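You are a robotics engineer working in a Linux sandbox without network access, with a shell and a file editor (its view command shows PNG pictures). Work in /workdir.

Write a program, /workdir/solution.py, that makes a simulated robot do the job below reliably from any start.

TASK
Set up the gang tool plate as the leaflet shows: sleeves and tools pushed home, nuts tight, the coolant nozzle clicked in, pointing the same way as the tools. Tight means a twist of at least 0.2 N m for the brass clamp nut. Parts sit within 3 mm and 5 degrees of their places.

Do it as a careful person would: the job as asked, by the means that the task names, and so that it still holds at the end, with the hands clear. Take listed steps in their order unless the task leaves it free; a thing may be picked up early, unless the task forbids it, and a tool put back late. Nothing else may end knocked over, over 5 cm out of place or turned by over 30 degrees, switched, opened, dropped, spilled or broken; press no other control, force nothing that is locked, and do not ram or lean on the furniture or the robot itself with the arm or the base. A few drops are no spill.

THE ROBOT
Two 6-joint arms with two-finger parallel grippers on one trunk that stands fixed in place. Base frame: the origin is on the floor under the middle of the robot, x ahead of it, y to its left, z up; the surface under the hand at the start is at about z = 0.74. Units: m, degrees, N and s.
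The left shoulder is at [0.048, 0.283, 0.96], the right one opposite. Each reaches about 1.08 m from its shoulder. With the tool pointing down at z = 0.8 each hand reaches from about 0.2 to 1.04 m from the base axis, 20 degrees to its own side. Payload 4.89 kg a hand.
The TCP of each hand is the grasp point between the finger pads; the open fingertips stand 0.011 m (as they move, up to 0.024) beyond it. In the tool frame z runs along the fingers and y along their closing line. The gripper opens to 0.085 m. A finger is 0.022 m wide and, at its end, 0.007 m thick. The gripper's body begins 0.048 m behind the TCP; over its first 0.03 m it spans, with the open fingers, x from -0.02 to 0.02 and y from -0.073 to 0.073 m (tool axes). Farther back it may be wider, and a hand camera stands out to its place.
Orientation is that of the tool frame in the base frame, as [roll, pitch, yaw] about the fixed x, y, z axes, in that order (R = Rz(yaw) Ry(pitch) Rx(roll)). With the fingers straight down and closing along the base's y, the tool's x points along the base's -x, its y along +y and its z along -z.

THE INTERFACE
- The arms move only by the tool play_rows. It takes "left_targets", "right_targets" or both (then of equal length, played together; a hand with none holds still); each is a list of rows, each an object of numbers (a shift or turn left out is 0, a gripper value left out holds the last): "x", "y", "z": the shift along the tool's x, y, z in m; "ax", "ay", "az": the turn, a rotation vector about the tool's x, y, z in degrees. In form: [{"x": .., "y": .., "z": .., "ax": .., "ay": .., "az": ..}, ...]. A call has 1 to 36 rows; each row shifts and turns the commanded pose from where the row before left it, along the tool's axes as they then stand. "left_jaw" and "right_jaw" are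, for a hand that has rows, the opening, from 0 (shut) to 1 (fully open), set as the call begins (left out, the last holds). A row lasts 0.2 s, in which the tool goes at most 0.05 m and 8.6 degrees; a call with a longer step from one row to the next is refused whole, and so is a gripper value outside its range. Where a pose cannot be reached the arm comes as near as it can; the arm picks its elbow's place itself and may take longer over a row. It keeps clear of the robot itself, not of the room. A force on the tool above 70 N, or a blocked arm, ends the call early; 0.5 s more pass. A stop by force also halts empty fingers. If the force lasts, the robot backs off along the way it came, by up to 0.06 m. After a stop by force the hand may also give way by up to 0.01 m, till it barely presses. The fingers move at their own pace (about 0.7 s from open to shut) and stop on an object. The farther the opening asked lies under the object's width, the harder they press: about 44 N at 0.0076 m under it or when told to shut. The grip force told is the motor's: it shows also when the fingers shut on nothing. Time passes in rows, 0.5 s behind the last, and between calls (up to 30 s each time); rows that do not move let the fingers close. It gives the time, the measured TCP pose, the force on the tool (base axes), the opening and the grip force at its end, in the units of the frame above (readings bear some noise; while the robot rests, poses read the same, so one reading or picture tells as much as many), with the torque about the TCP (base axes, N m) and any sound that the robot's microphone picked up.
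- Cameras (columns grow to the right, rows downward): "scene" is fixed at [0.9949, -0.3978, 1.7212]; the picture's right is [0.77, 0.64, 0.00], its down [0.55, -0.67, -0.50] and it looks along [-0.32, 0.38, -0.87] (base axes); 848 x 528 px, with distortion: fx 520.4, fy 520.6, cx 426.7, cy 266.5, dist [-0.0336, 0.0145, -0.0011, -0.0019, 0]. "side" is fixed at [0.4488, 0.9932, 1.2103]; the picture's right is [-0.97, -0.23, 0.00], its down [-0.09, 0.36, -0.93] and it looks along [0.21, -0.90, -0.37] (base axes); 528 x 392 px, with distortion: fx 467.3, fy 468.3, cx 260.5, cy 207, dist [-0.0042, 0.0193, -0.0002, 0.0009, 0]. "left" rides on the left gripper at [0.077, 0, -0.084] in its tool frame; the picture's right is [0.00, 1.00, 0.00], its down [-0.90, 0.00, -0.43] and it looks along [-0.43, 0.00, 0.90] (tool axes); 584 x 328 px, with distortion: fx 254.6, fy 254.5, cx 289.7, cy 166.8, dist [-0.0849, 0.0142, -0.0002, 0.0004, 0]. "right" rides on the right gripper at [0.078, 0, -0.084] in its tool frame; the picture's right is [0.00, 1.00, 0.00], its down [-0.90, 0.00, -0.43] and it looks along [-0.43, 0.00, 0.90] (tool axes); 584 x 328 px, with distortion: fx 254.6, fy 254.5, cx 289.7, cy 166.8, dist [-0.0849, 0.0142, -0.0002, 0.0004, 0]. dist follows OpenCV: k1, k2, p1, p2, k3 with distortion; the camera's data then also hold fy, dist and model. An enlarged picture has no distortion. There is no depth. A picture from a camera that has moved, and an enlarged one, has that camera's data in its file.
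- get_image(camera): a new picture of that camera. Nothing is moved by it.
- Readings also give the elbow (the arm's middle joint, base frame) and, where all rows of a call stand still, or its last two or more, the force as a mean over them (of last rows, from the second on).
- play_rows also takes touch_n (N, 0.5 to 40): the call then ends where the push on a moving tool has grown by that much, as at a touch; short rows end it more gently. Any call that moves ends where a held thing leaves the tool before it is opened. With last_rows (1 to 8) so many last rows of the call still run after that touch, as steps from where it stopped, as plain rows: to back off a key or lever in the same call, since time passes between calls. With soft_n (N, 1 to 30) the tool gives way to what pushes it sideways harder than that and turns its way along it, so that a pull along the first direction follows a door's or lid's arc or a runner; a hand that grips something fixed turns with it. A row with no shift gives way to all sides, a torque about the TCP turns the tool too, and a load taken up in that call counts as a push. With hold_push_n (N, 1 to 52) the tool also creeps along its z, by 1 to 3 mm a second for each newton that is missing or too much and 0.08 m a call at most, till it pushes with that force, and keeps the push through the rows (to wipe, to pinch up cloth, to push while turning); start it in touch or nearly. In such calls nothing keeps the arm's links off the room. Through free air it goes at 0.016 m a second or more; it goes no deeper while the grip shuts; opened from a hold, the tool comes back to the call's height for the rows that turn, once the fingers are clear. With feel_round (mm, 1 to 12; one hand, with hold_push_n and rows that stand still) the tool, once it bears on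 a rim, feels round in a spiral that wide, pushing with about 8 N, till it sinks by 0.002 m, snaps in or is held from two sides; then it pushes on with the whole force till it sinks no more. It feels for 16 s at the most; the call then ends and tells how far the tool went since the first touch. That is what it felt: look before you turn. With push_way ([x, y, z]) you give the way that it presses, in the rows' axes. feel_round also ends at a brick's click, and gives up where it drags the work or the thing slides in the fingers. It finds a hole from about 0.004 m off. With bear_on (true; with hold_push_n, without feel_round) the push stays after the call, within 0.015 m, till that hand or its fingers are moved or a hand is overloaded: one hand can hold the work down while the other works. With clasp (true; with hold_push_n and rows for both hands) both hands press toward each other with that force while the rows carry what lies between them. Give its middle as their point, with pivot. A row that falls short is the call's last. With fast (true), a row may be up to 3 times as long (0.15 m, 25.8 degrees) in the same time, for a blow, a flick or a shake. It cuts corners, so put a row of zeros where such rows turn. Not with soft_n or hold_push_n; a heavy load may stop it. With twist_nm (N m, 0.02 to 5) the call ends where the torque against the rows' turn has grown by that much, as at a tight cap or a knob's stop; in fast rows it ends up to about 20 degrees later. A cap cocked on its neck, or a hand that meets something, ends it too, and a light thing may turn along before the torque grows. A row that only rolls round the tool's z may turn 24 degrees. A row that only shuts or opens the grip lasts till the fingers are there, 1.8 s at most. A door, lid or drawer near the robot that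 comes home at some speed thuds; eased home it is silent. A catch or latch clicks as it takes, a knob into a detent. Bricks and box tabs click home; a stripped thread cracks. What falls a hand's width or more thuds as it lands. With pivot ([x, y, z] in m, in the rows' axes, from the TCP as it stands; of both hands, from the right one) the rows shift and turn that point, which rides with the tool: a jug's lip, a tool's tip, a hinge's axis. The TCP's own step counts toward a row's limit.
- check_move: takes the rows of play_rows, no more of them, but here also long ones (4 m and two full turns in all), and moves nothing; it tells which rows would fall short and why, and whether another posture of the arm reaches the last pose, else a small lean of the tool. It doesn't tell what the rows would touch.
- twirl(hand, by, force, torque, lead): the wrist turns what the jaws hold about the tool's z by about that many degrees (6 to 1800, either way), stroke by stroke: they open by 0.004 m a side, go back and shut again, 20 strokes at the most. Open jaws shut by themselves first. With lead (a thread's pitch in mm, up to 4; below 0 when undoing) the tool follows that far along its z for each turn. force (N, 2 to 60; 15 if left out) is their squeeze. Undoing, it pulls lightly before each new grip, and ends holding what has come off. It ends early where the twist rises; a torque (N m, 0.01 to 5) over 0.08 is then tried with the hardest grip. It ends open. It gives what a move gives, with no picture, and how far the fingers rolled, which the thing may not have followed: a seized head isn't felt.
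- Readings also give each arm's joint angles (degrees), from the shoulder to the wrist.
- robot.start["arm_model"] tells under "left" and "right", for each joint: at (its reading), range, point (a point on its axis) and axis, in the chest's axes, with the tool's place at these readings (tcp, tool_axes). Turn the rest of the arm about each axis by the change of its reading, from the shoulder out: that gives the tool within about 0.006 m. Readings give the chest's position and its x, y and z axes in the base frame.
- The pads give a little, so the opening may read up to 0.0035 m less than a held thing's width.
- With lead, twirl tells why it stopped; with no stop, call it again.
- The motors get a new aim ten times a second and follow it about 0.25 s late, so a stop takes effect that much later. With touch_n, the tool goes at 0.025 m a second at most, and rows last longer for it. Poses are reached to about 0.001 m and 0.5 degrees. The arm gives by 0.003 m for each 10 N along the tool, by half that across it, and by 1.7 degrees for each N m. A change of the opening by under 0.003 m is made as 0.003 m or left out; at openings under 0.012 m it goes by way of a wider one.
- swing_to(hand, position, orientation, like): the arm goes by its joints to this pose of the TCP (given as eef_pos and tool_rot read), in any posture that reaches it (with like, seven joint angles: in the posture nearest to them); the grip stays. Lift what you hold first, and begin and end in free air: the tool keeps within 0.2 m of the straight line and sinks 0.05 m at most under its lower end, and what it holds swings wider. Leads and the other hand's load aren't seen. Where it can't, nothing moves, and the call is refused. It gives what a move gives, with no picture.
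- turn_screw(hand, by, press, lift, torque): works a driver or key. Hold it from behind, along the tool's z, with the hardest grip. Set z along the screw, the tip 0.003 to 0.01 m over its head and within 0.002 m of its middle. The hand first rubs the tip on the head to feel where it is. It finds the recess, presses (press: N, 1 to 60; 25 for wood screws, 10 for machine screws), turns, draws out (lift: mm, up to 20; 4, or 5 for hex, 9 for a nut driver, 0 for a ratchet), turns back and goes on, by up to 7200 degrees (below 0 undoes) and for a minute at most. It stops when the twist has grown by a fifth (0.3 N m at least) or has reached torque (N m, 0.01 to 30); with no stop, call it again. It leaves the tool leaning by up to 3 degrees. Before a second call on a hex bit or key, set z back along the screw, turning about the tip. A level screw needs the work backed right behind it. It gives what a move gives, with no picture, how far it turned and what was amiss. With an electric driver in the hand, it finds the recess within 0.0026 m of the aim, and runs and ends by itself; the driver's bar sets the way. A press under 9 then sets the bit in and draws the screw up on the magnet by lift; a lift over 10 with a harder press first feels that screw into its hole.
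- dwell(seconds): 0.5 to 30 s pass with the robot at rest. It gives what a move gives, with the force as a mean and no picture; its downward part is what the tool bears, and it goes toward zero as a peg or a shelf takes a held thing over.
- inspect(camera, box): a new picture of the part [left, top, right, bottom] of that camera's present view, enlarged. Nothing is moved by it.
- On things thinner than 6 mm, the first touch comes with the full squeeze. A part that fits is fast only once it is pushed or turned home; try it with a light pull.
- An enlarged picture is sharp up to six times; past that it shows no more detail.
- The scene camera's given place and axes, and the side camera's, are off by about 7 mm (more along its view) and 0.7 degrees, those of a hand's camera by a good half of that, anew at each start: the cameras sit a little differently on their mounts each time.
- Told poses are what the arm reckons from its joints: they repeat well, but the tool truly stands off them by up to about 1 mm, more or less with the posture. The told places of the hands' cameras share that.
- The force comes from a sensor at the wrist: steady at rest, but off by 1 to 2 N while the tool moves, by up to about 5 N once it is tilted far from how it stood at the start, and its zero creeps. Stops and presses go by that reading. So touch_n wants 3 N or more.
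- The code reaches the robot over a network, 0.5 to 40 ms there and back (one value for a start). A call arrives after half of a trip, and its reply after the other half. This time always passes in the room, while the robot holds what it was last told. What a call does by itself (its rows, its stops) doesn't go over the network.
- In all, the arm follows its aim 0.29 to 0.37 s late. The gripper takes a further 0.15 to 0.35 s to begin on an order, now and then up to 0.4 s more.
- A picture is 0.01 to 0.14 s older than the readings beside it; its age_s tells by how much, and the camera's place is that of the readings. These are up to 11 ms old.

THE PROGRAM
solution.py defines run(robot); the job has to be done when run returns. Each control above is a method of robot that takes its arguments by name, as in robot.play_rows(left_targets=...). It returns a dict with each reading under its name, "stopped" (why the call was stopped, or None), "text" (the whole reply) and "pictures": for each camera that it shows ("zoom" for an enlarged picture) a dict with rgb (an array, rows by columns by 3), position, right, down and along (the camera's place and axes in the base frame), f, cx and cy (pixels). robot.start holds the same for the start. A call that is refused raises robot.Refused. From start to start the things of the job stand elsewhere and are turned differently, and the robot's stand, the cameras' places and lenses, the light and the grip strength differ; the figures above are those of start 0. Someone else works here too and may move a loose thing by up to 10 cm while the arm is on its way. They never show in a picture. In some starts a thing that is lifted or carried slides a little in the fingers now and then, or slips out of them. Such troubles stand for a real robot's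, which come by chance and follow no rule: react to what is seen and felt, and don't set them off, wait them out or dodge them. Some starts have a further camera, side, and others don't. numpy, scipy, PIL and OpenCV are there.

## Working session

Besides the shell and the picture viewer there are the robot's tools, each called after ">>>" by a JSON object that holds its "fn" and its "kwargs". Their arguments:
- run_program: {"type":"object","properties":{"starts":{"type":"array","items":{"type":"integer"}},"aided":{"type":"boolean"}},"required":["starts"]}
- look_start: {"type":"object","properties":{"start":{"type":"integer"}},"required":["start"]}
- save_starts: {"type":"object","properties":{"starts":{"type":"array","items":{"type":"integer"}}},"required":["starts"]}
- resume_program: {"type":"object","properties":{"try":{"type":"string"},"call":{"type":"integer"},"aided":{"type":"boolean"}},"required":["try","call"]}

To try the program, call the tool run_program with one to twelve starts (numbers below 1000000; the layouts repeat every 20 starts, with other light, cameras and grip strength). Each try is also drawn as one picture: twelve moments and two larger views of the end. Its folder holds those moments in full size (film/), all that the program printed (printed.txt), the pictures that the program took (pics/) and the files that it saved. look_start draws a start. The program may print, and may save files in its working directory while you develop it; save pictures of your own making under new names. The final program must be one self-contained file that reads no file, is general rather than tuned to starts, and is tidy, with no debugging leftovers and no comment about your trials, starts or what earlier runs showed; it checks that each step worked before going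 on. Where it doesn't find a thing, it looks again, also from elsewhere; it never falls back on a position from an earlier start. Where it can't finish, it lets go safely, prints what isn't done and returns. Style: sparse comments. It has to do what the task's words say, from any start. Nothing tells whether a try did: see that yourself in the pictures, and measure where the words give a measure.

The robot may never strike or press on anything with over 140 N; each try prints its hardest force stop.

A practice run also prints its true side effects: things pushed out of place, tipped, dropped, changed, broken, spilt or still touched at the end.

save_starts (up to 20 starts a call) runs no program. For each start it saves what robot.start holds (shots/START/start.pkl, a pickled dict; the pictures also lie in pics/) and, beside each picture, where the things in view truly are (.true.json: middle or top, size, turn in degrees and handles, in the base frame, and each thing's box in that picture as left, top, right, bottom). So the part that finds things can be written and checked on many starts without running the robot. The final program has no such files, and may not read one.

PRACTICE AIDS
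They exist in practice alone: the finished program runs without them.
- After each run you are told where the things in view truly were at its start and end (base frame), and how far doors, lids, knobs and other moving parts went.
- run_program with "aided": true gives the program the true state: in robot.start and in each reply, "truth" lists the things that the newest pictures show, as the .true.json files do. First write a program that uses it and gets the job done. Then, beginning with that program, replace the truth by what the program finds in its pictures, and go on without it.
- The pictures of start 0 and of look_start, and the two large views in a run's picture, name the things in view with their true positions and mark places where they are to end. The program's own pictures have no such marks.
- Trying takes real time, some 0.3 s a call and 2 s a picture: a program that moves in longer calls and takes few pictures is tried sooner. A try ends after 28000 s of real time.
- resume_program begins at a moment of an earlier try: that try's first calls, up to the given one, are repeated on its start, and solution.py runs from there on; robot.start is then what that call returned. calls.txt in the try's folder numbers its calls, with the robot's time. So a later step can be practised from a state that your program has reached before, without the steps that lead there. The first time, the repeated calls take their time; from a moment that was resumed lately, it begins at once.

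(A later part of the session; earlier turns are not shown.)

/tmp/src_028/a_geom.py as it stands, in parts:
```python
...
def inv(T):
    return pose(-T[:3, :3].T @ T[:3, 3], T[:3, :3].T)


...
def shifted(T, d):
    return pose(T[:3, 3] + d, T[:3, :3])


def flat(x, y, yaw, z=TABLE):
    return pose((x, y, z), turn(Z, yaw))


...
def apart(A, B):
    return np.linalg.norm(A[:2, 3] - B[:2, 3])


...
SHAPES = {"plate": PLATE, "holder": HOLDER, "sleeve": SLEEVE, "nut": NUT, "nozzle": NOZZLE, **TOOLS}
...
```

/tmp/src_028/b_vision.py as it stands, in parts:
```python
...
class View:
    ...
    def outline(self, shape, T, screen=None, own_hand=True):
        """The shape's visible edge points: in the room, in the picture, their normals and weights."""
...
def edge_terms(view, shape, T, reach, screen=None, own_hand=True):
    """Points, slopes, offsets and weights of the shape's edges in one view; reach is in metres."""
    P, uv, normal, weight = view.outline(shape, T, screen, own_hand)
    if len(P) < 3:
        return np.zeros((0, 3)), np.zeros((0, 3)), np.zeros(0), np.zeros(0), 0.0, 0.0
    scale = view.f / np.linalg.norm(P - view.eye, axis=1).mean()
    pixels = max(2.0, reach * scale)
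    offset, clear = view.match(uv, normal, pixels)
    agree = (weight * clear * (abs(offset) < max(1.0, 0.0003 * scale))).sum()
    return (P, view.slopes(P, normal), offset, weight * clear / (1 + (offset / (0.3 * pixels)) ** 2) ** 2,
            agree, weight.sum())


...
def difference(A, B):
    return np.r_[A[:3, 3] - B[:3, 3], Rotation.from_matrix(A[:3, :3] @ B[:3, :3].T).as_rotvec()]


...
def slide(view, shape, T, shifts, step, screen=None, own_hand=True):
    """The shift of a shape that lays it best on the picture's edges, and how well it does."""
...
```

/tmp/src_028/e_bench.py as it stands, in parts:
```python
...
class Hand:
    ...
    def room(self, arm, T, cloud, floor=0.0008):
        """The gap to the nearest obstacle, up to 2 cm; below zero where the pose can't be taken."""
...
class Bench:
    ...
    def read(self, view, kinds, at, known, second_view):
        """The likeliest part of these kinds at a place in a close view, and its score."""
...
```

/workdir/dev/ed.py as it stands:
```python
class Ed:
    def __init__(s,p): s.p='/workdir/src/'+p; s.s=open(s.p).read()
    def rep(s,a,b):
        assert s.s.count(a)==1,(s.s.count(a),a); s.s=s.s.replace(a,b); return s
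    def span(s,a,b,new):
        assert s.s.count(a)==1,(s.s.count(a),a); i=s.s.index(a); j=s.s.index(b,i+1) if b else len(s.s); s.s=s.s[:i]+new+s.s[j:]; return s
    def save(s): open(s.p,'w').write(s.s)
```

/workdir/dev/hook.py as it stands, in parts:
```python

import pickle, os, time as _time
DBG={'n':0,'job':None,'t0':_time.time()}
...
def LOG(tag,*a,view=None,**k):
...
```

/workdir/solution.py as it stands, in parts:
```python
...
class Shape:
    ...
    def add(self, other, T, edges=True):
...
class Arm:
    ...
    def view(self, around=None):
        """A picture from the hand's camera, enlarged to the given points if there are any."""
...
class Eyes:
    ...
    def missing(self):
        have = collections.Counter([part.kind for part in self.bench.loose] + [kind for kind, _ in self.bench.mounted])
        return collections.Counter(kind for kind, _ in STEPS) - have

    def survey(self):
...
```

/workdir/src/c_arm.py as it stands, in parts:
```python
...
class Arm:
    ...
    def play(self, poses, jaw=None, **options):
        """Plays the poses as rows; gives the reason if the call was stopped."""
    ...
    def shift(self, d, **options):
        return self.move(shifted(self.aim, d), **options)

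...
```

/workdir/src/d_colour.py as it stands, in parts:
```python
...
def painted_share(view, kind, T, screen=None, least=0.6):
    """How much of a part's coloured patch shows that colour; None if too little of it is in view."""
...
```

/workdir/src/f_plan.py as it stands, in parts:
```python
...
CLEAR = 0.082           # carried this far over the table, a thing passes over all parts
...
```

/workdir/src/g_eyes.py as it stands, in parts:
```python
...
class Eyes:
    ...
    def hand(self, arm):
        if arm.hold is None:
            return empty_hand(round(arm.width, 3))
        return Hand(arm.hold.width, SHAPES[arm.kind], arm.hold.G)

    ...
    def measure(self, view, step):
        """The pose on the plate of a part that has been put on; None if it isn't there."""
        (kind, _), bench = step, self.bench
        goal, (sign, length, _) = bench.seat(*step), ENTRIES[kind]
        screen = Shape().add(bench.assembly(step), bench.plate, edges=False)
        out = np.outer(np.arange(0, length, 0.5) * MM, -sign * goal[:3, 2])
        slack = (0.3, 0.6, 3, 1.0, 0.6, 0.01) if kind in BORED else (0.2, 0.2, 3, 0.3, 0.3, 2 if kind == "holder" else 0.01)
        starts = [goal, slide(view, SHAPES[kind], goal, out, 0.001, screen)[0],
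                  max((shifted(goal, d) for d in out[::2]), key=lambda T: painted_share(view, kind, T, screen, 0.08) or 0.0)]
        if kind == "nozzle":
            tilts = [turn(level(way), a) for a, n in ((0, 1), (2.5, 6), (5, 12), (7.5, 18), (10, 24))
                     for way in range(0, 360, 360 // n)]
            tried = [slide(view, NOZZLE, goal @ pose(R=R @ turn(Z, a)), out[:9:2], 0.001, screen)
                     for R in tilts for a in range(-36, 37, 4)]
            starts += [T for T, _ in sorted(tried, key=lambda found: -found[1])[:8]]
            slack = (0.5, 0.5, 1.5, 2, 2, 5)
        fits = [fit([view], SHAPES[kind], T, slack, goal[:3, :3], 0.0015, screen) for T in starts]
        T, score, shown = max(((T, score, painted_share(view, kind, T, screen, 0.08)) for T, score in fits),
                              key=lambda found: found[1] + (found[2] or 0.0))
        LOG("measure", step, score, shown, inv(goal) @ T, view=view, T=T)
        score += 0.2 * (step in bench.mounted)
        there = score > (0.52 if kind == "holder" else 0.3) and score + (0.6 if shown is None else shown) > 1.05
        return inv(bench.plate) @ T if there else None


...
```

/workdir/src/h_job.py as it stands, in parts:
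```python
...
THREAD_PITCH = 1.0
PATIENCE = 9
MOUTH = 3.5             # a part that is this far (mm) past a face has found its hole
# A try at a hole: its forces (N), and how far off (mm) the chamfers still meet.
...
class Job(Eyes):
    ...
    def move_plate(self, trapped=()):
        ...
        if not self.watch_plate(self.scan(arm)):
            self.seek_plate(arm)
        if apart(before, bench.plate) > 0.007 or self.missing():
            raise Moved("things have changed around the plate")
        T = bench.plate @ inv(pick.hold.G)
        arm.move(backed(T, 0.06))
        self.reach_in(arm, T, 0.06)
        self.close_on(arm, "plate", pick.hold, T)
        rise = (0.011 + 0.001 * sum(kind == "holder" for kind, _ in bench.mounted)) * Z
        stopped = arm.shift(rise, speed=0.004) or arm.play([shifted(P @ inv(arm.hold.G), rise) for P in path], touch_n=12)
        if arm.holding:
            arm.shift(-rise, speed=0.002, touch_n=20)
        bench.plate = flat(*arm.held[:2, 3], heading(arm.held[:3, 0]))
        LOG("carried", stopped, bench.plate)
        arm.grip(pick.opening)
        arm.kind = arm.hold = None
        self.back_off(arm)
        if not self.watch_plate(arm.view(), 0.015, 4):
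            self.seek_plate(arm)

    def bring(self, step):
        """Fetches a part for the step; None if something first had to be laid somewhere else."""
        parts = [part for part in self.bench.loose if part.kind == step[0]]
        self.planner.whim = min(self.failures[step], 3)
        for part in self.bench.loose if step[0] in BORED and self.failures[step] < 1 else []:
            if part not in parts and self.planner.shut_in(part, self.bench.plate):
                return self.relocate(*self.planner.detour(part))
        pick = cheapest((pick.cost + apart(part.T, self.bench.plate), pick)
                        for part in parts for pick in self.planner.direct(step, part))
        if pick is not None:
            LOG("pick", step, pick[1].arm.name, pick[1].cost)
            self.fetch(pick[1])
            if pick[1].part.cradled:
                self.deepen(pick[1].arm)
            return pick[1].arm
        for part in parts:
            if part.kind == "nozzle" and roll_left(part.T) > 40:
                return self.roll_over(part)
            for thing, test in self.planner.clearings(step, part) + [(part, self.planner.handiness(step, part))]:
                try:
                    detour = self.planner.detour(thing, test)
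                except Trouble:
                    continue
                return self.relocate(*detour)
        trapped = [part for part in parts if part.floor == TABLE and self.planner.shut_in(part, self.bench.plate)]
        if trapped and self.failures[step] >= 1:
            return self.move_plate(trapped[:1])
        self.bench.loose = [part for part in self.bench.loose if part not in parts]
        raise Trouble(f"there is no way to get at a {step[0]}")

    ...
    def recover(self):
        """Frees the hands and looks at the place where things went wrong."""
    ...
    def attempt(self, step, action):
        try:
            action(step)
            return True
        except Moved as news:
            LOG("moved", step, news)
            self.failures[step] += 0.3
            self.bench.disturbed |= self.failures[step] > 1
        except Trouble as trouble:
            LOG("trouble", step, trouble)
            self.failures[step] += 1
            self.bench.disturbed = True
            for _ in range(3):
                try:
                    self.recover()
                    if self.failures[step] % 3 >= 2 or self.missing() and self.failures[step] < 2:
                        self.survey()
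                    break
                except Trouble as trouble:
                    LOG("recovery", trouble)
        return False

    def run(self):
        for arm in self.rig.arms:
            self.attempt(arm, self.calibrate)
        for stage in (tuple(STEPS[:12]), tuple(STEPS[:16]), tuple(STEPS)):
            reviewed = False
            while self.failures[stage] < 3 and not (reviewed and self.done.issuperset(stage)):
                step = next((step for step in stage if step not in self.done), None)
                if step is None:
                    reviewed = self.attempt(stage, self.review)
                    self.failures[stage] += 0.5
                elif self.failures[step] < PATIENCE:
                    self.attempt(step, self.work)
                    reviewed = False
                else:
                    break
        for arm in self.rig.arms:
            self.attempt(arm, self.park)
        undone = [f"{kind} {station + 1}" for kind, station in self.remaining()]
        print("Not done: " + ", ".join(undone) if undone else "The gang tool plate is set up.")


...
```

```bash
cd /workdir && grep -h "carried" runs/029_start93/log.txt | cut -c1-400; grep -h " push " runs/028_start80/log.txt | head -3; export OMP_NUM_THREADS=1; python - <<'E'
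exec(open('/workdir/dev/ed.py').read())
e=Ed('h_job.py')
e.rep('''PATIENCE = 9
''','''PATIENCE = 9            # failures after which a step is given up
TIME_LIMIT = 4500
''')
e.rep('''                elif self.failures[step] < PATIENCE:''','''                elif self.failures[step] < PATIENCE and self.rig.last["t"] < TIME_LIMIT:''')
e.rep('''        rise = (0.011 + 0.001 * sum(kind == "holder" for kind, _ in bench.mounted)) * Z
        stopped = arm.shift(rise, speed=0.004) or arm.play([shifted(P @ inv(arm.hold.G), rise) for P in path], touch_n=12)
''','''        rise = (0.011 + sum(0.0014 if kind == "holder" else 0.0002 for kind, _ in bench.mounted)) * Z
        if not arm.shift(rise, speed=0.004):
            LOG("lifted", arm.force - arm.tare, difference(arm.pose, T))
            arm.play([shifted(P @ inv(arm.hold.G), rise) for P in path], touch_n=12 + len(bench.mounted) / 2)
        LOG("carried", self.rig.last["stopped"], arm.force - arm.tare)
''')
e.rep('''        LOG("carried", stopped, bench.plate)
''','')
e.rep('''        if pick is not None:
            LOG("pick"''','''        stubborn = self.failures[step] >= 3 and int(self.failures[step]) % 2 and self.failures[step] % 1 < 0.3
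        if pick is not None:
            LOG("pick"''') if 0 else None
e.save()
E
grep -n "failures" src/*.py
```

```text
    c79 t1801 carried stopped in row 3 (right hand): the force on the tool changed by as much as was asked; the commanded pose now lies on the row's line, as far along as the tool got [708.  -2. 740.][   0.    0. -170.]
    c84 t113 push ('holder', 0) 10 [0.4 0.3 8. ][-0.1  0.2  0.2] [ 2.2  1.2 -7.4] False
    c86 t119 push ('holder', 0) 16 [ 0.4  0.1 -0. ][-0.  -0.1 -0. ] [ 2.3  2.2 -1.7] False
    c113 t168 push ('holder', 1) 10 [ 1.3 -0.1  9.9][-0.1  0.  -0. ] [ 1.4  2.4 -2.4] False
src/f_plan.py:186:        self.whim, self.luck = 0, np.random.default_rng(0)          # after failures, other grips get their turn
src/h_job.py:7:PATIENCE = 9            # failures after which a step is given up
src/h_job.py:46:        self.failures = collections.Counter()
src/h_job.py:237:        self.planner.whim = min(self.failures[step], 3)
src/h_job.py:238:        for part in self.bench.loose if step[0] in BORED and self.failures[step] < 1 else []:
src/h_job.py:259:        if trapped and self.failures[step] >= 1:
src/h_job.py:507:        if bench.plate is not None and (self.failures[step] >= 1 or not self.located(step)):
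src/h_job.py:544:        unheard = step[0] == "nozzle" and not self.rig.clicked and self.failures[step] < PATIENCE - 2
src/h_job.py:572:            self.failures[step] += 0.3
src/h_job.py:573:            self.bench.disturbed |= self.failures[step] > 1
src/h_job.py:576:            self.failures[step] += 1
src/h_job.py:581:                    if self.failures[step] % 3 >= 2 or self.missing() and self.failures[step] < 2:
src/h_job.py:593:            while self.failures[stage] < 3 and not (reviewed and self.done.issuperset(stage)):
src/h_job.py:597:                    self.failures[stage] += 0.5
src/h_job.py:598:                elif self.failures[step] < PATIENCE and self.rig.last["t"] < TIME_LIMIT:
```

```bash
cd /workdir && export OMP_NUM_THREADS=1; python - <<'E'
exec(open('/workdir/dev/ed.py').read())
e=Ed('h_job.py')
e.rep('0.0014 if kind == "holder"','0.0017 if kind == "holder"')
e.rep('''        self.failures = collections.Counter()
''','''        self.failures, self.fresh_starts = collections.Counter(), collections.Counter()
''')
e.rep('''        if pick is not None:
            LOG("pick"''','''        if self.failures[step] // 3 > self.fresh_starts[step]:          # where picks keep failing, another place may do
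            self.fresh_starts[step] += 1
        elif pick is not None:
            LOG("pick"''')
e.rep('''        except Moved as news:
            LOG("moved", step, news)''','''        except Moved:
            LOG("moved", step, sys.exc_info()[1])''')
e.rep('''        except Trouble as trouble:
            LOG("trouble", step, trouble)''','''        except Trouble:
            LOG("trouble", step, sys.exc_info()[1])''')
e.rep('''                try:
                    self.recover()
                    if self.failures[step] % 3 >= 2 or self.missing() and self.failures[step] < 2:
                        self.survey()
                    break
                except Trouble as trouble:
                    LOG("recovery", trouble)
''','''                try:
                    self.recover()
                    if self.failures[step] % 3 >= 2 or self.missing() and self.failures[step] < 2:
                        self.survey()
                    break
                except Trouble:
                    LOG("recovery", sys.exc_info()[1])
                    continue
''')
e.save()
E
sed -i 's/^import pickle, os, time as _time/import pickle, os, sys, time as _time/' dev/hook.py
cat > final.sh <<'E'
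#!/bin/bash
cd /workdir; cat src/[a-y]_*.py | grep -v '^ *LOG(' > solution.py
python -m pyflakes solution.py; python -c "import ast;ast.parse(open('solution.py').read())"; grep -n "LOG\|open(" solution.py; awk 'length>125' solution.py | wc -l; wc -l solution.py
E
chmod +x final.sh; ./final.sh; python - <<'E'
import ast,re,collections
s=open('/workdir/solution.py').read(); t=ast.parse(s)
names=set()
for n in ast.walk(t):
    if isinstance(n,(ast.FunctionDef,ast.ClassDef)): names.add(n.name)
for n in t.body:
    if isinstance(n,ast.Assign):
        for x in ast.walk(n):
            if isinstance(x,ast.Name) and isinstance(x.ctx,ast.Store): names.add(x.id)
print([n for n in names if len(re.findall(r'\b'+n+r'\b',s))<2])
for f in ast.walk(t):
    if isinstance(f,ast.FunctionDef):
        st={x.id for x in ast.walk(f) if isinstance(x,ast.Name) and isinstance(x.ctx,ast.Store)}|{a.arg for a in f.args.args}
        ld={x.id for x in ast.walk(f) if isinstance(x,ast.Name) and isinstance(x.ctx,ast.Load)}
        u=st-ld-{'_','self'}
        if u: print(f.name,u)
E
```

```text
3
2595 solution.py
[]
slide {'uv'}
python3.13: No module named pyflakes
```

```bash
cd /workdir && export OMP_NUM_THREADS=1; awk 'length>124 {print FILENAME": "$0}' src/*.py; python - <<'E'
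exec(open('/workdir/dev/ed.py').read())
Ed('b_vision.py').rep('''    P, uv, normal, weight = view.outline(shape, T, screen, own_hand)
    if len(P) < 8:''','''    P, _, normal, weight = view.outline(shape, T, screen, own_hand)
    if len(P) < 8:''').save()
E
cat > dev/lint.py <<'E'
import ast,re,builtins,symtable
s=open('/workdir/solution.py').read(); t=ast.parse(s); top=symtable.symtable(s,'s','exec')
have={x.get_name() for x in top.get_symbols() if x.is_assigned() or x.is_imported() or x.is_namespace()}|set(dir(builtins))
def walk(tb):
    for x in tb.get_symbols():
        if x.is_global() and x.is_referenced() and x.get_name() not in have: print('undefined',x.get_name(),tb.get_name())
    for c in tb.get_children(): walk(c)
walk(top)
names={n.name for n in ast.walk(t) if isinstance(n,(ast.FunctionDef,ast.ClassDef))}|(have-set(dir(builtins)))
print('unused',[n for n in names if len(re.findall(r'\b'+n+r'\b',s))<2])
for f in ast.walk(t):
    if isinstance(f,ast.FunctionDef):
        u={x.id for x in ast.walk(f) if isinstance(x,ast.Name) and isinstance(x.ctx,ast.Store)}|{a.arg for a in f.args.args}
        u-={x.id for x in ast.walk(f) if isinstance(x,ast.Name) and isinstance(x.ctx,ast.Load)}|{'_','self'}
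        if u: print(f.name,u)
E
sed -i 's/^python -m pyflakes solution.py; python -c "[^"]*";/python dev\/lint.py;/' final.sh; ./final.sh
```

```text
src/d_colour.py:             T, merit = slide(view, shape, flat(x, y, yaw, floor) @ shifted(rest, -middle * (1, 1, 0)), shifts, 0.002, screen)
src/e_bench.py:             things += [(SHAPES[kind], self.plate @ T) for (kind, _), T in self.mounted.items() if holders or kind != "holder"]
src/f_plan.py:             if all(hand.room(arm, T, cloud, CLEAR - 0.006) > np.clip(0.15 * min(apart(T, first), apart(T, last)), 0.002, margin)
src/f_plan.py:         for x, y, yaw in itertools.product(np.arange(0.56, 0.83, 0.025), np.arange(-0.15, 0.21, 0.025), range(-180, 180, 15)):
src/g_eyes.py:                   max((shifted(goal, d) for d in out[::2]), key=lambda T: painted_share(view, kind, T, screen, 0.08) or 0.0)]
unused []
3
2595 solution.py
```

```bash
cd /workdir && export OMP_NUM_THREADS=1; python - <<'E'
exec(open('/workdir/dev/ed.py').read())
Ed('d_colour.py').rep('''            T, merit = slide(view, shape, flat(x, y, yaw, floor) @ shifted(rest, -middle * (1, 1, 0)), shifts, 0.002, screen)
''','''            start = flat(x, y, yaw, floor) @ shifted(rest, -middle * (1, 1, 0))
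            T, merit = slide(view, shape, start, shifts, 0.002, screen)
''').save()
Ed('e_bench.py').rep('''self.mounted.items() if holders or kind != "holder"]''','''self.mounted.items()
                       if holders or kind != "holder"]''').save()
Ed('f_plan.py').rep('''            if all(hand.room(arm, T, cloud, CLEAR - 0.006) > np.clip(0.15 * min(apart(T, first), apart(T, last)), 0.002, margin)
                   for T in poses[:-1]):
''','''            gaps = [np.clip(0.15 * min(apart(T, first), apart(T, last)), 0.002, margin) for T in poses[:-1]]
            if all(hand.room(arm, T, cloud, CLEAR - 0.006) > gap for T, gap in zip(poses, gaps)):
''').rep('''np.arange(-0.15, 0.21, 0.025), range(-180, 180, 15)):''','''np.arange(-0.15, 0.21, 0.025),
                                           range(-180, 180, 15)):''').save()
Ed('g_eyes.py').rep('''        starts = [goal, slide(view, SHAPES[kind], goal, out, 0.001, screen)[0],
                  max((shifted(goal, d) for d in out[::2]), key=lambda T: painted_share(view, kind, T, screen, 0.08) or 0.0)]
''','''        by_colour = max(out[::2], key=lambda d: painted_share(view, kind, shifted(goal, d), screen, 0.08) or 0.0)
        starts = [goal, slide(view, SHAPES[kind], goal, out, 0.001, screen)[0], shifted(goal, by_colour)]
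''').save()
E
./final.sh; ./mk.sh; rm -rf /tmp/src_030; cp -r src /tmp/src_030; cat dev/base.py | head -5; tail -n 12 dev/mock.py | cut -c1-200
cat > dev/mocks.sh <<'E'
#!/bin/bash
# mocks.sh SEED0 N
cd /workdir; export OMP_NUM_THREADS=1; mkdir -p /tmp/mk
for i in $(seq 0 $(($2-1))); do s=$(($1+i)); timeout 1500 nice -n 19 python dev/mock.py $((s%20)) $s 0.004 0.015 > /tmp/mk/$s.txt 2>&1; done
E
chmod +x dev/mocks.sh; (setsid nohup dev/mocks.sh 100 20 >/dev/null 2>&1 &)
```

```text
unused []
0
2598 solution.py
2687 solution.py
import glob, pickle, os, sys
for _f in sorted(glob.glob('/workdir/src/[a-y]_*.py')): exec(compile(open(_f).read(),_f,'exec'))
sys.path.insert(0,'/workdir')
from mont import mont
def load_view(name):
            s.T[h]=T
        if feel_round and s.held[h]: s.T[h]=shifted(s.T[h],s.T[h][:3,:3]@push_way*0.001)
        return s.reply(None,text)
    def twirl(s,hand,by,**kw):
        s.jaw(hand,0); s.t+=50; x=s.held[hand]
        if not x: s.w[hand]=.03; return s.reply()
        hit=s.station('nut',s.T[hand]@x[1]); d=min(hit[1],by/360*MM); s.T[hand]=shifted(s.T[hand],-Z*d); s.jaw(hand,.037)
        return s.reply('the twist at the wrist rose to the torque asked for' if d<by/360*MM-1e-9 else None)
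HP=functools.lru_cache(None)(lambda w:hand_shape(w).points(0.012))
if __name__=='__main__':
    a=sys.argv[1:]+['0','0','0']; d=f'/workdir/v/mock{a[0]}'; os.system(f'rm -rf {d}; mkdir -p {d}'); os.chdir(d); LOGF=open('log.txt','w')
    m=Mock(int(a[0]),int(a[1]),float(a[2]),float(a[3])); run(m); print('layout',a[0],'on',len(m.on),dict(m.warn))
```

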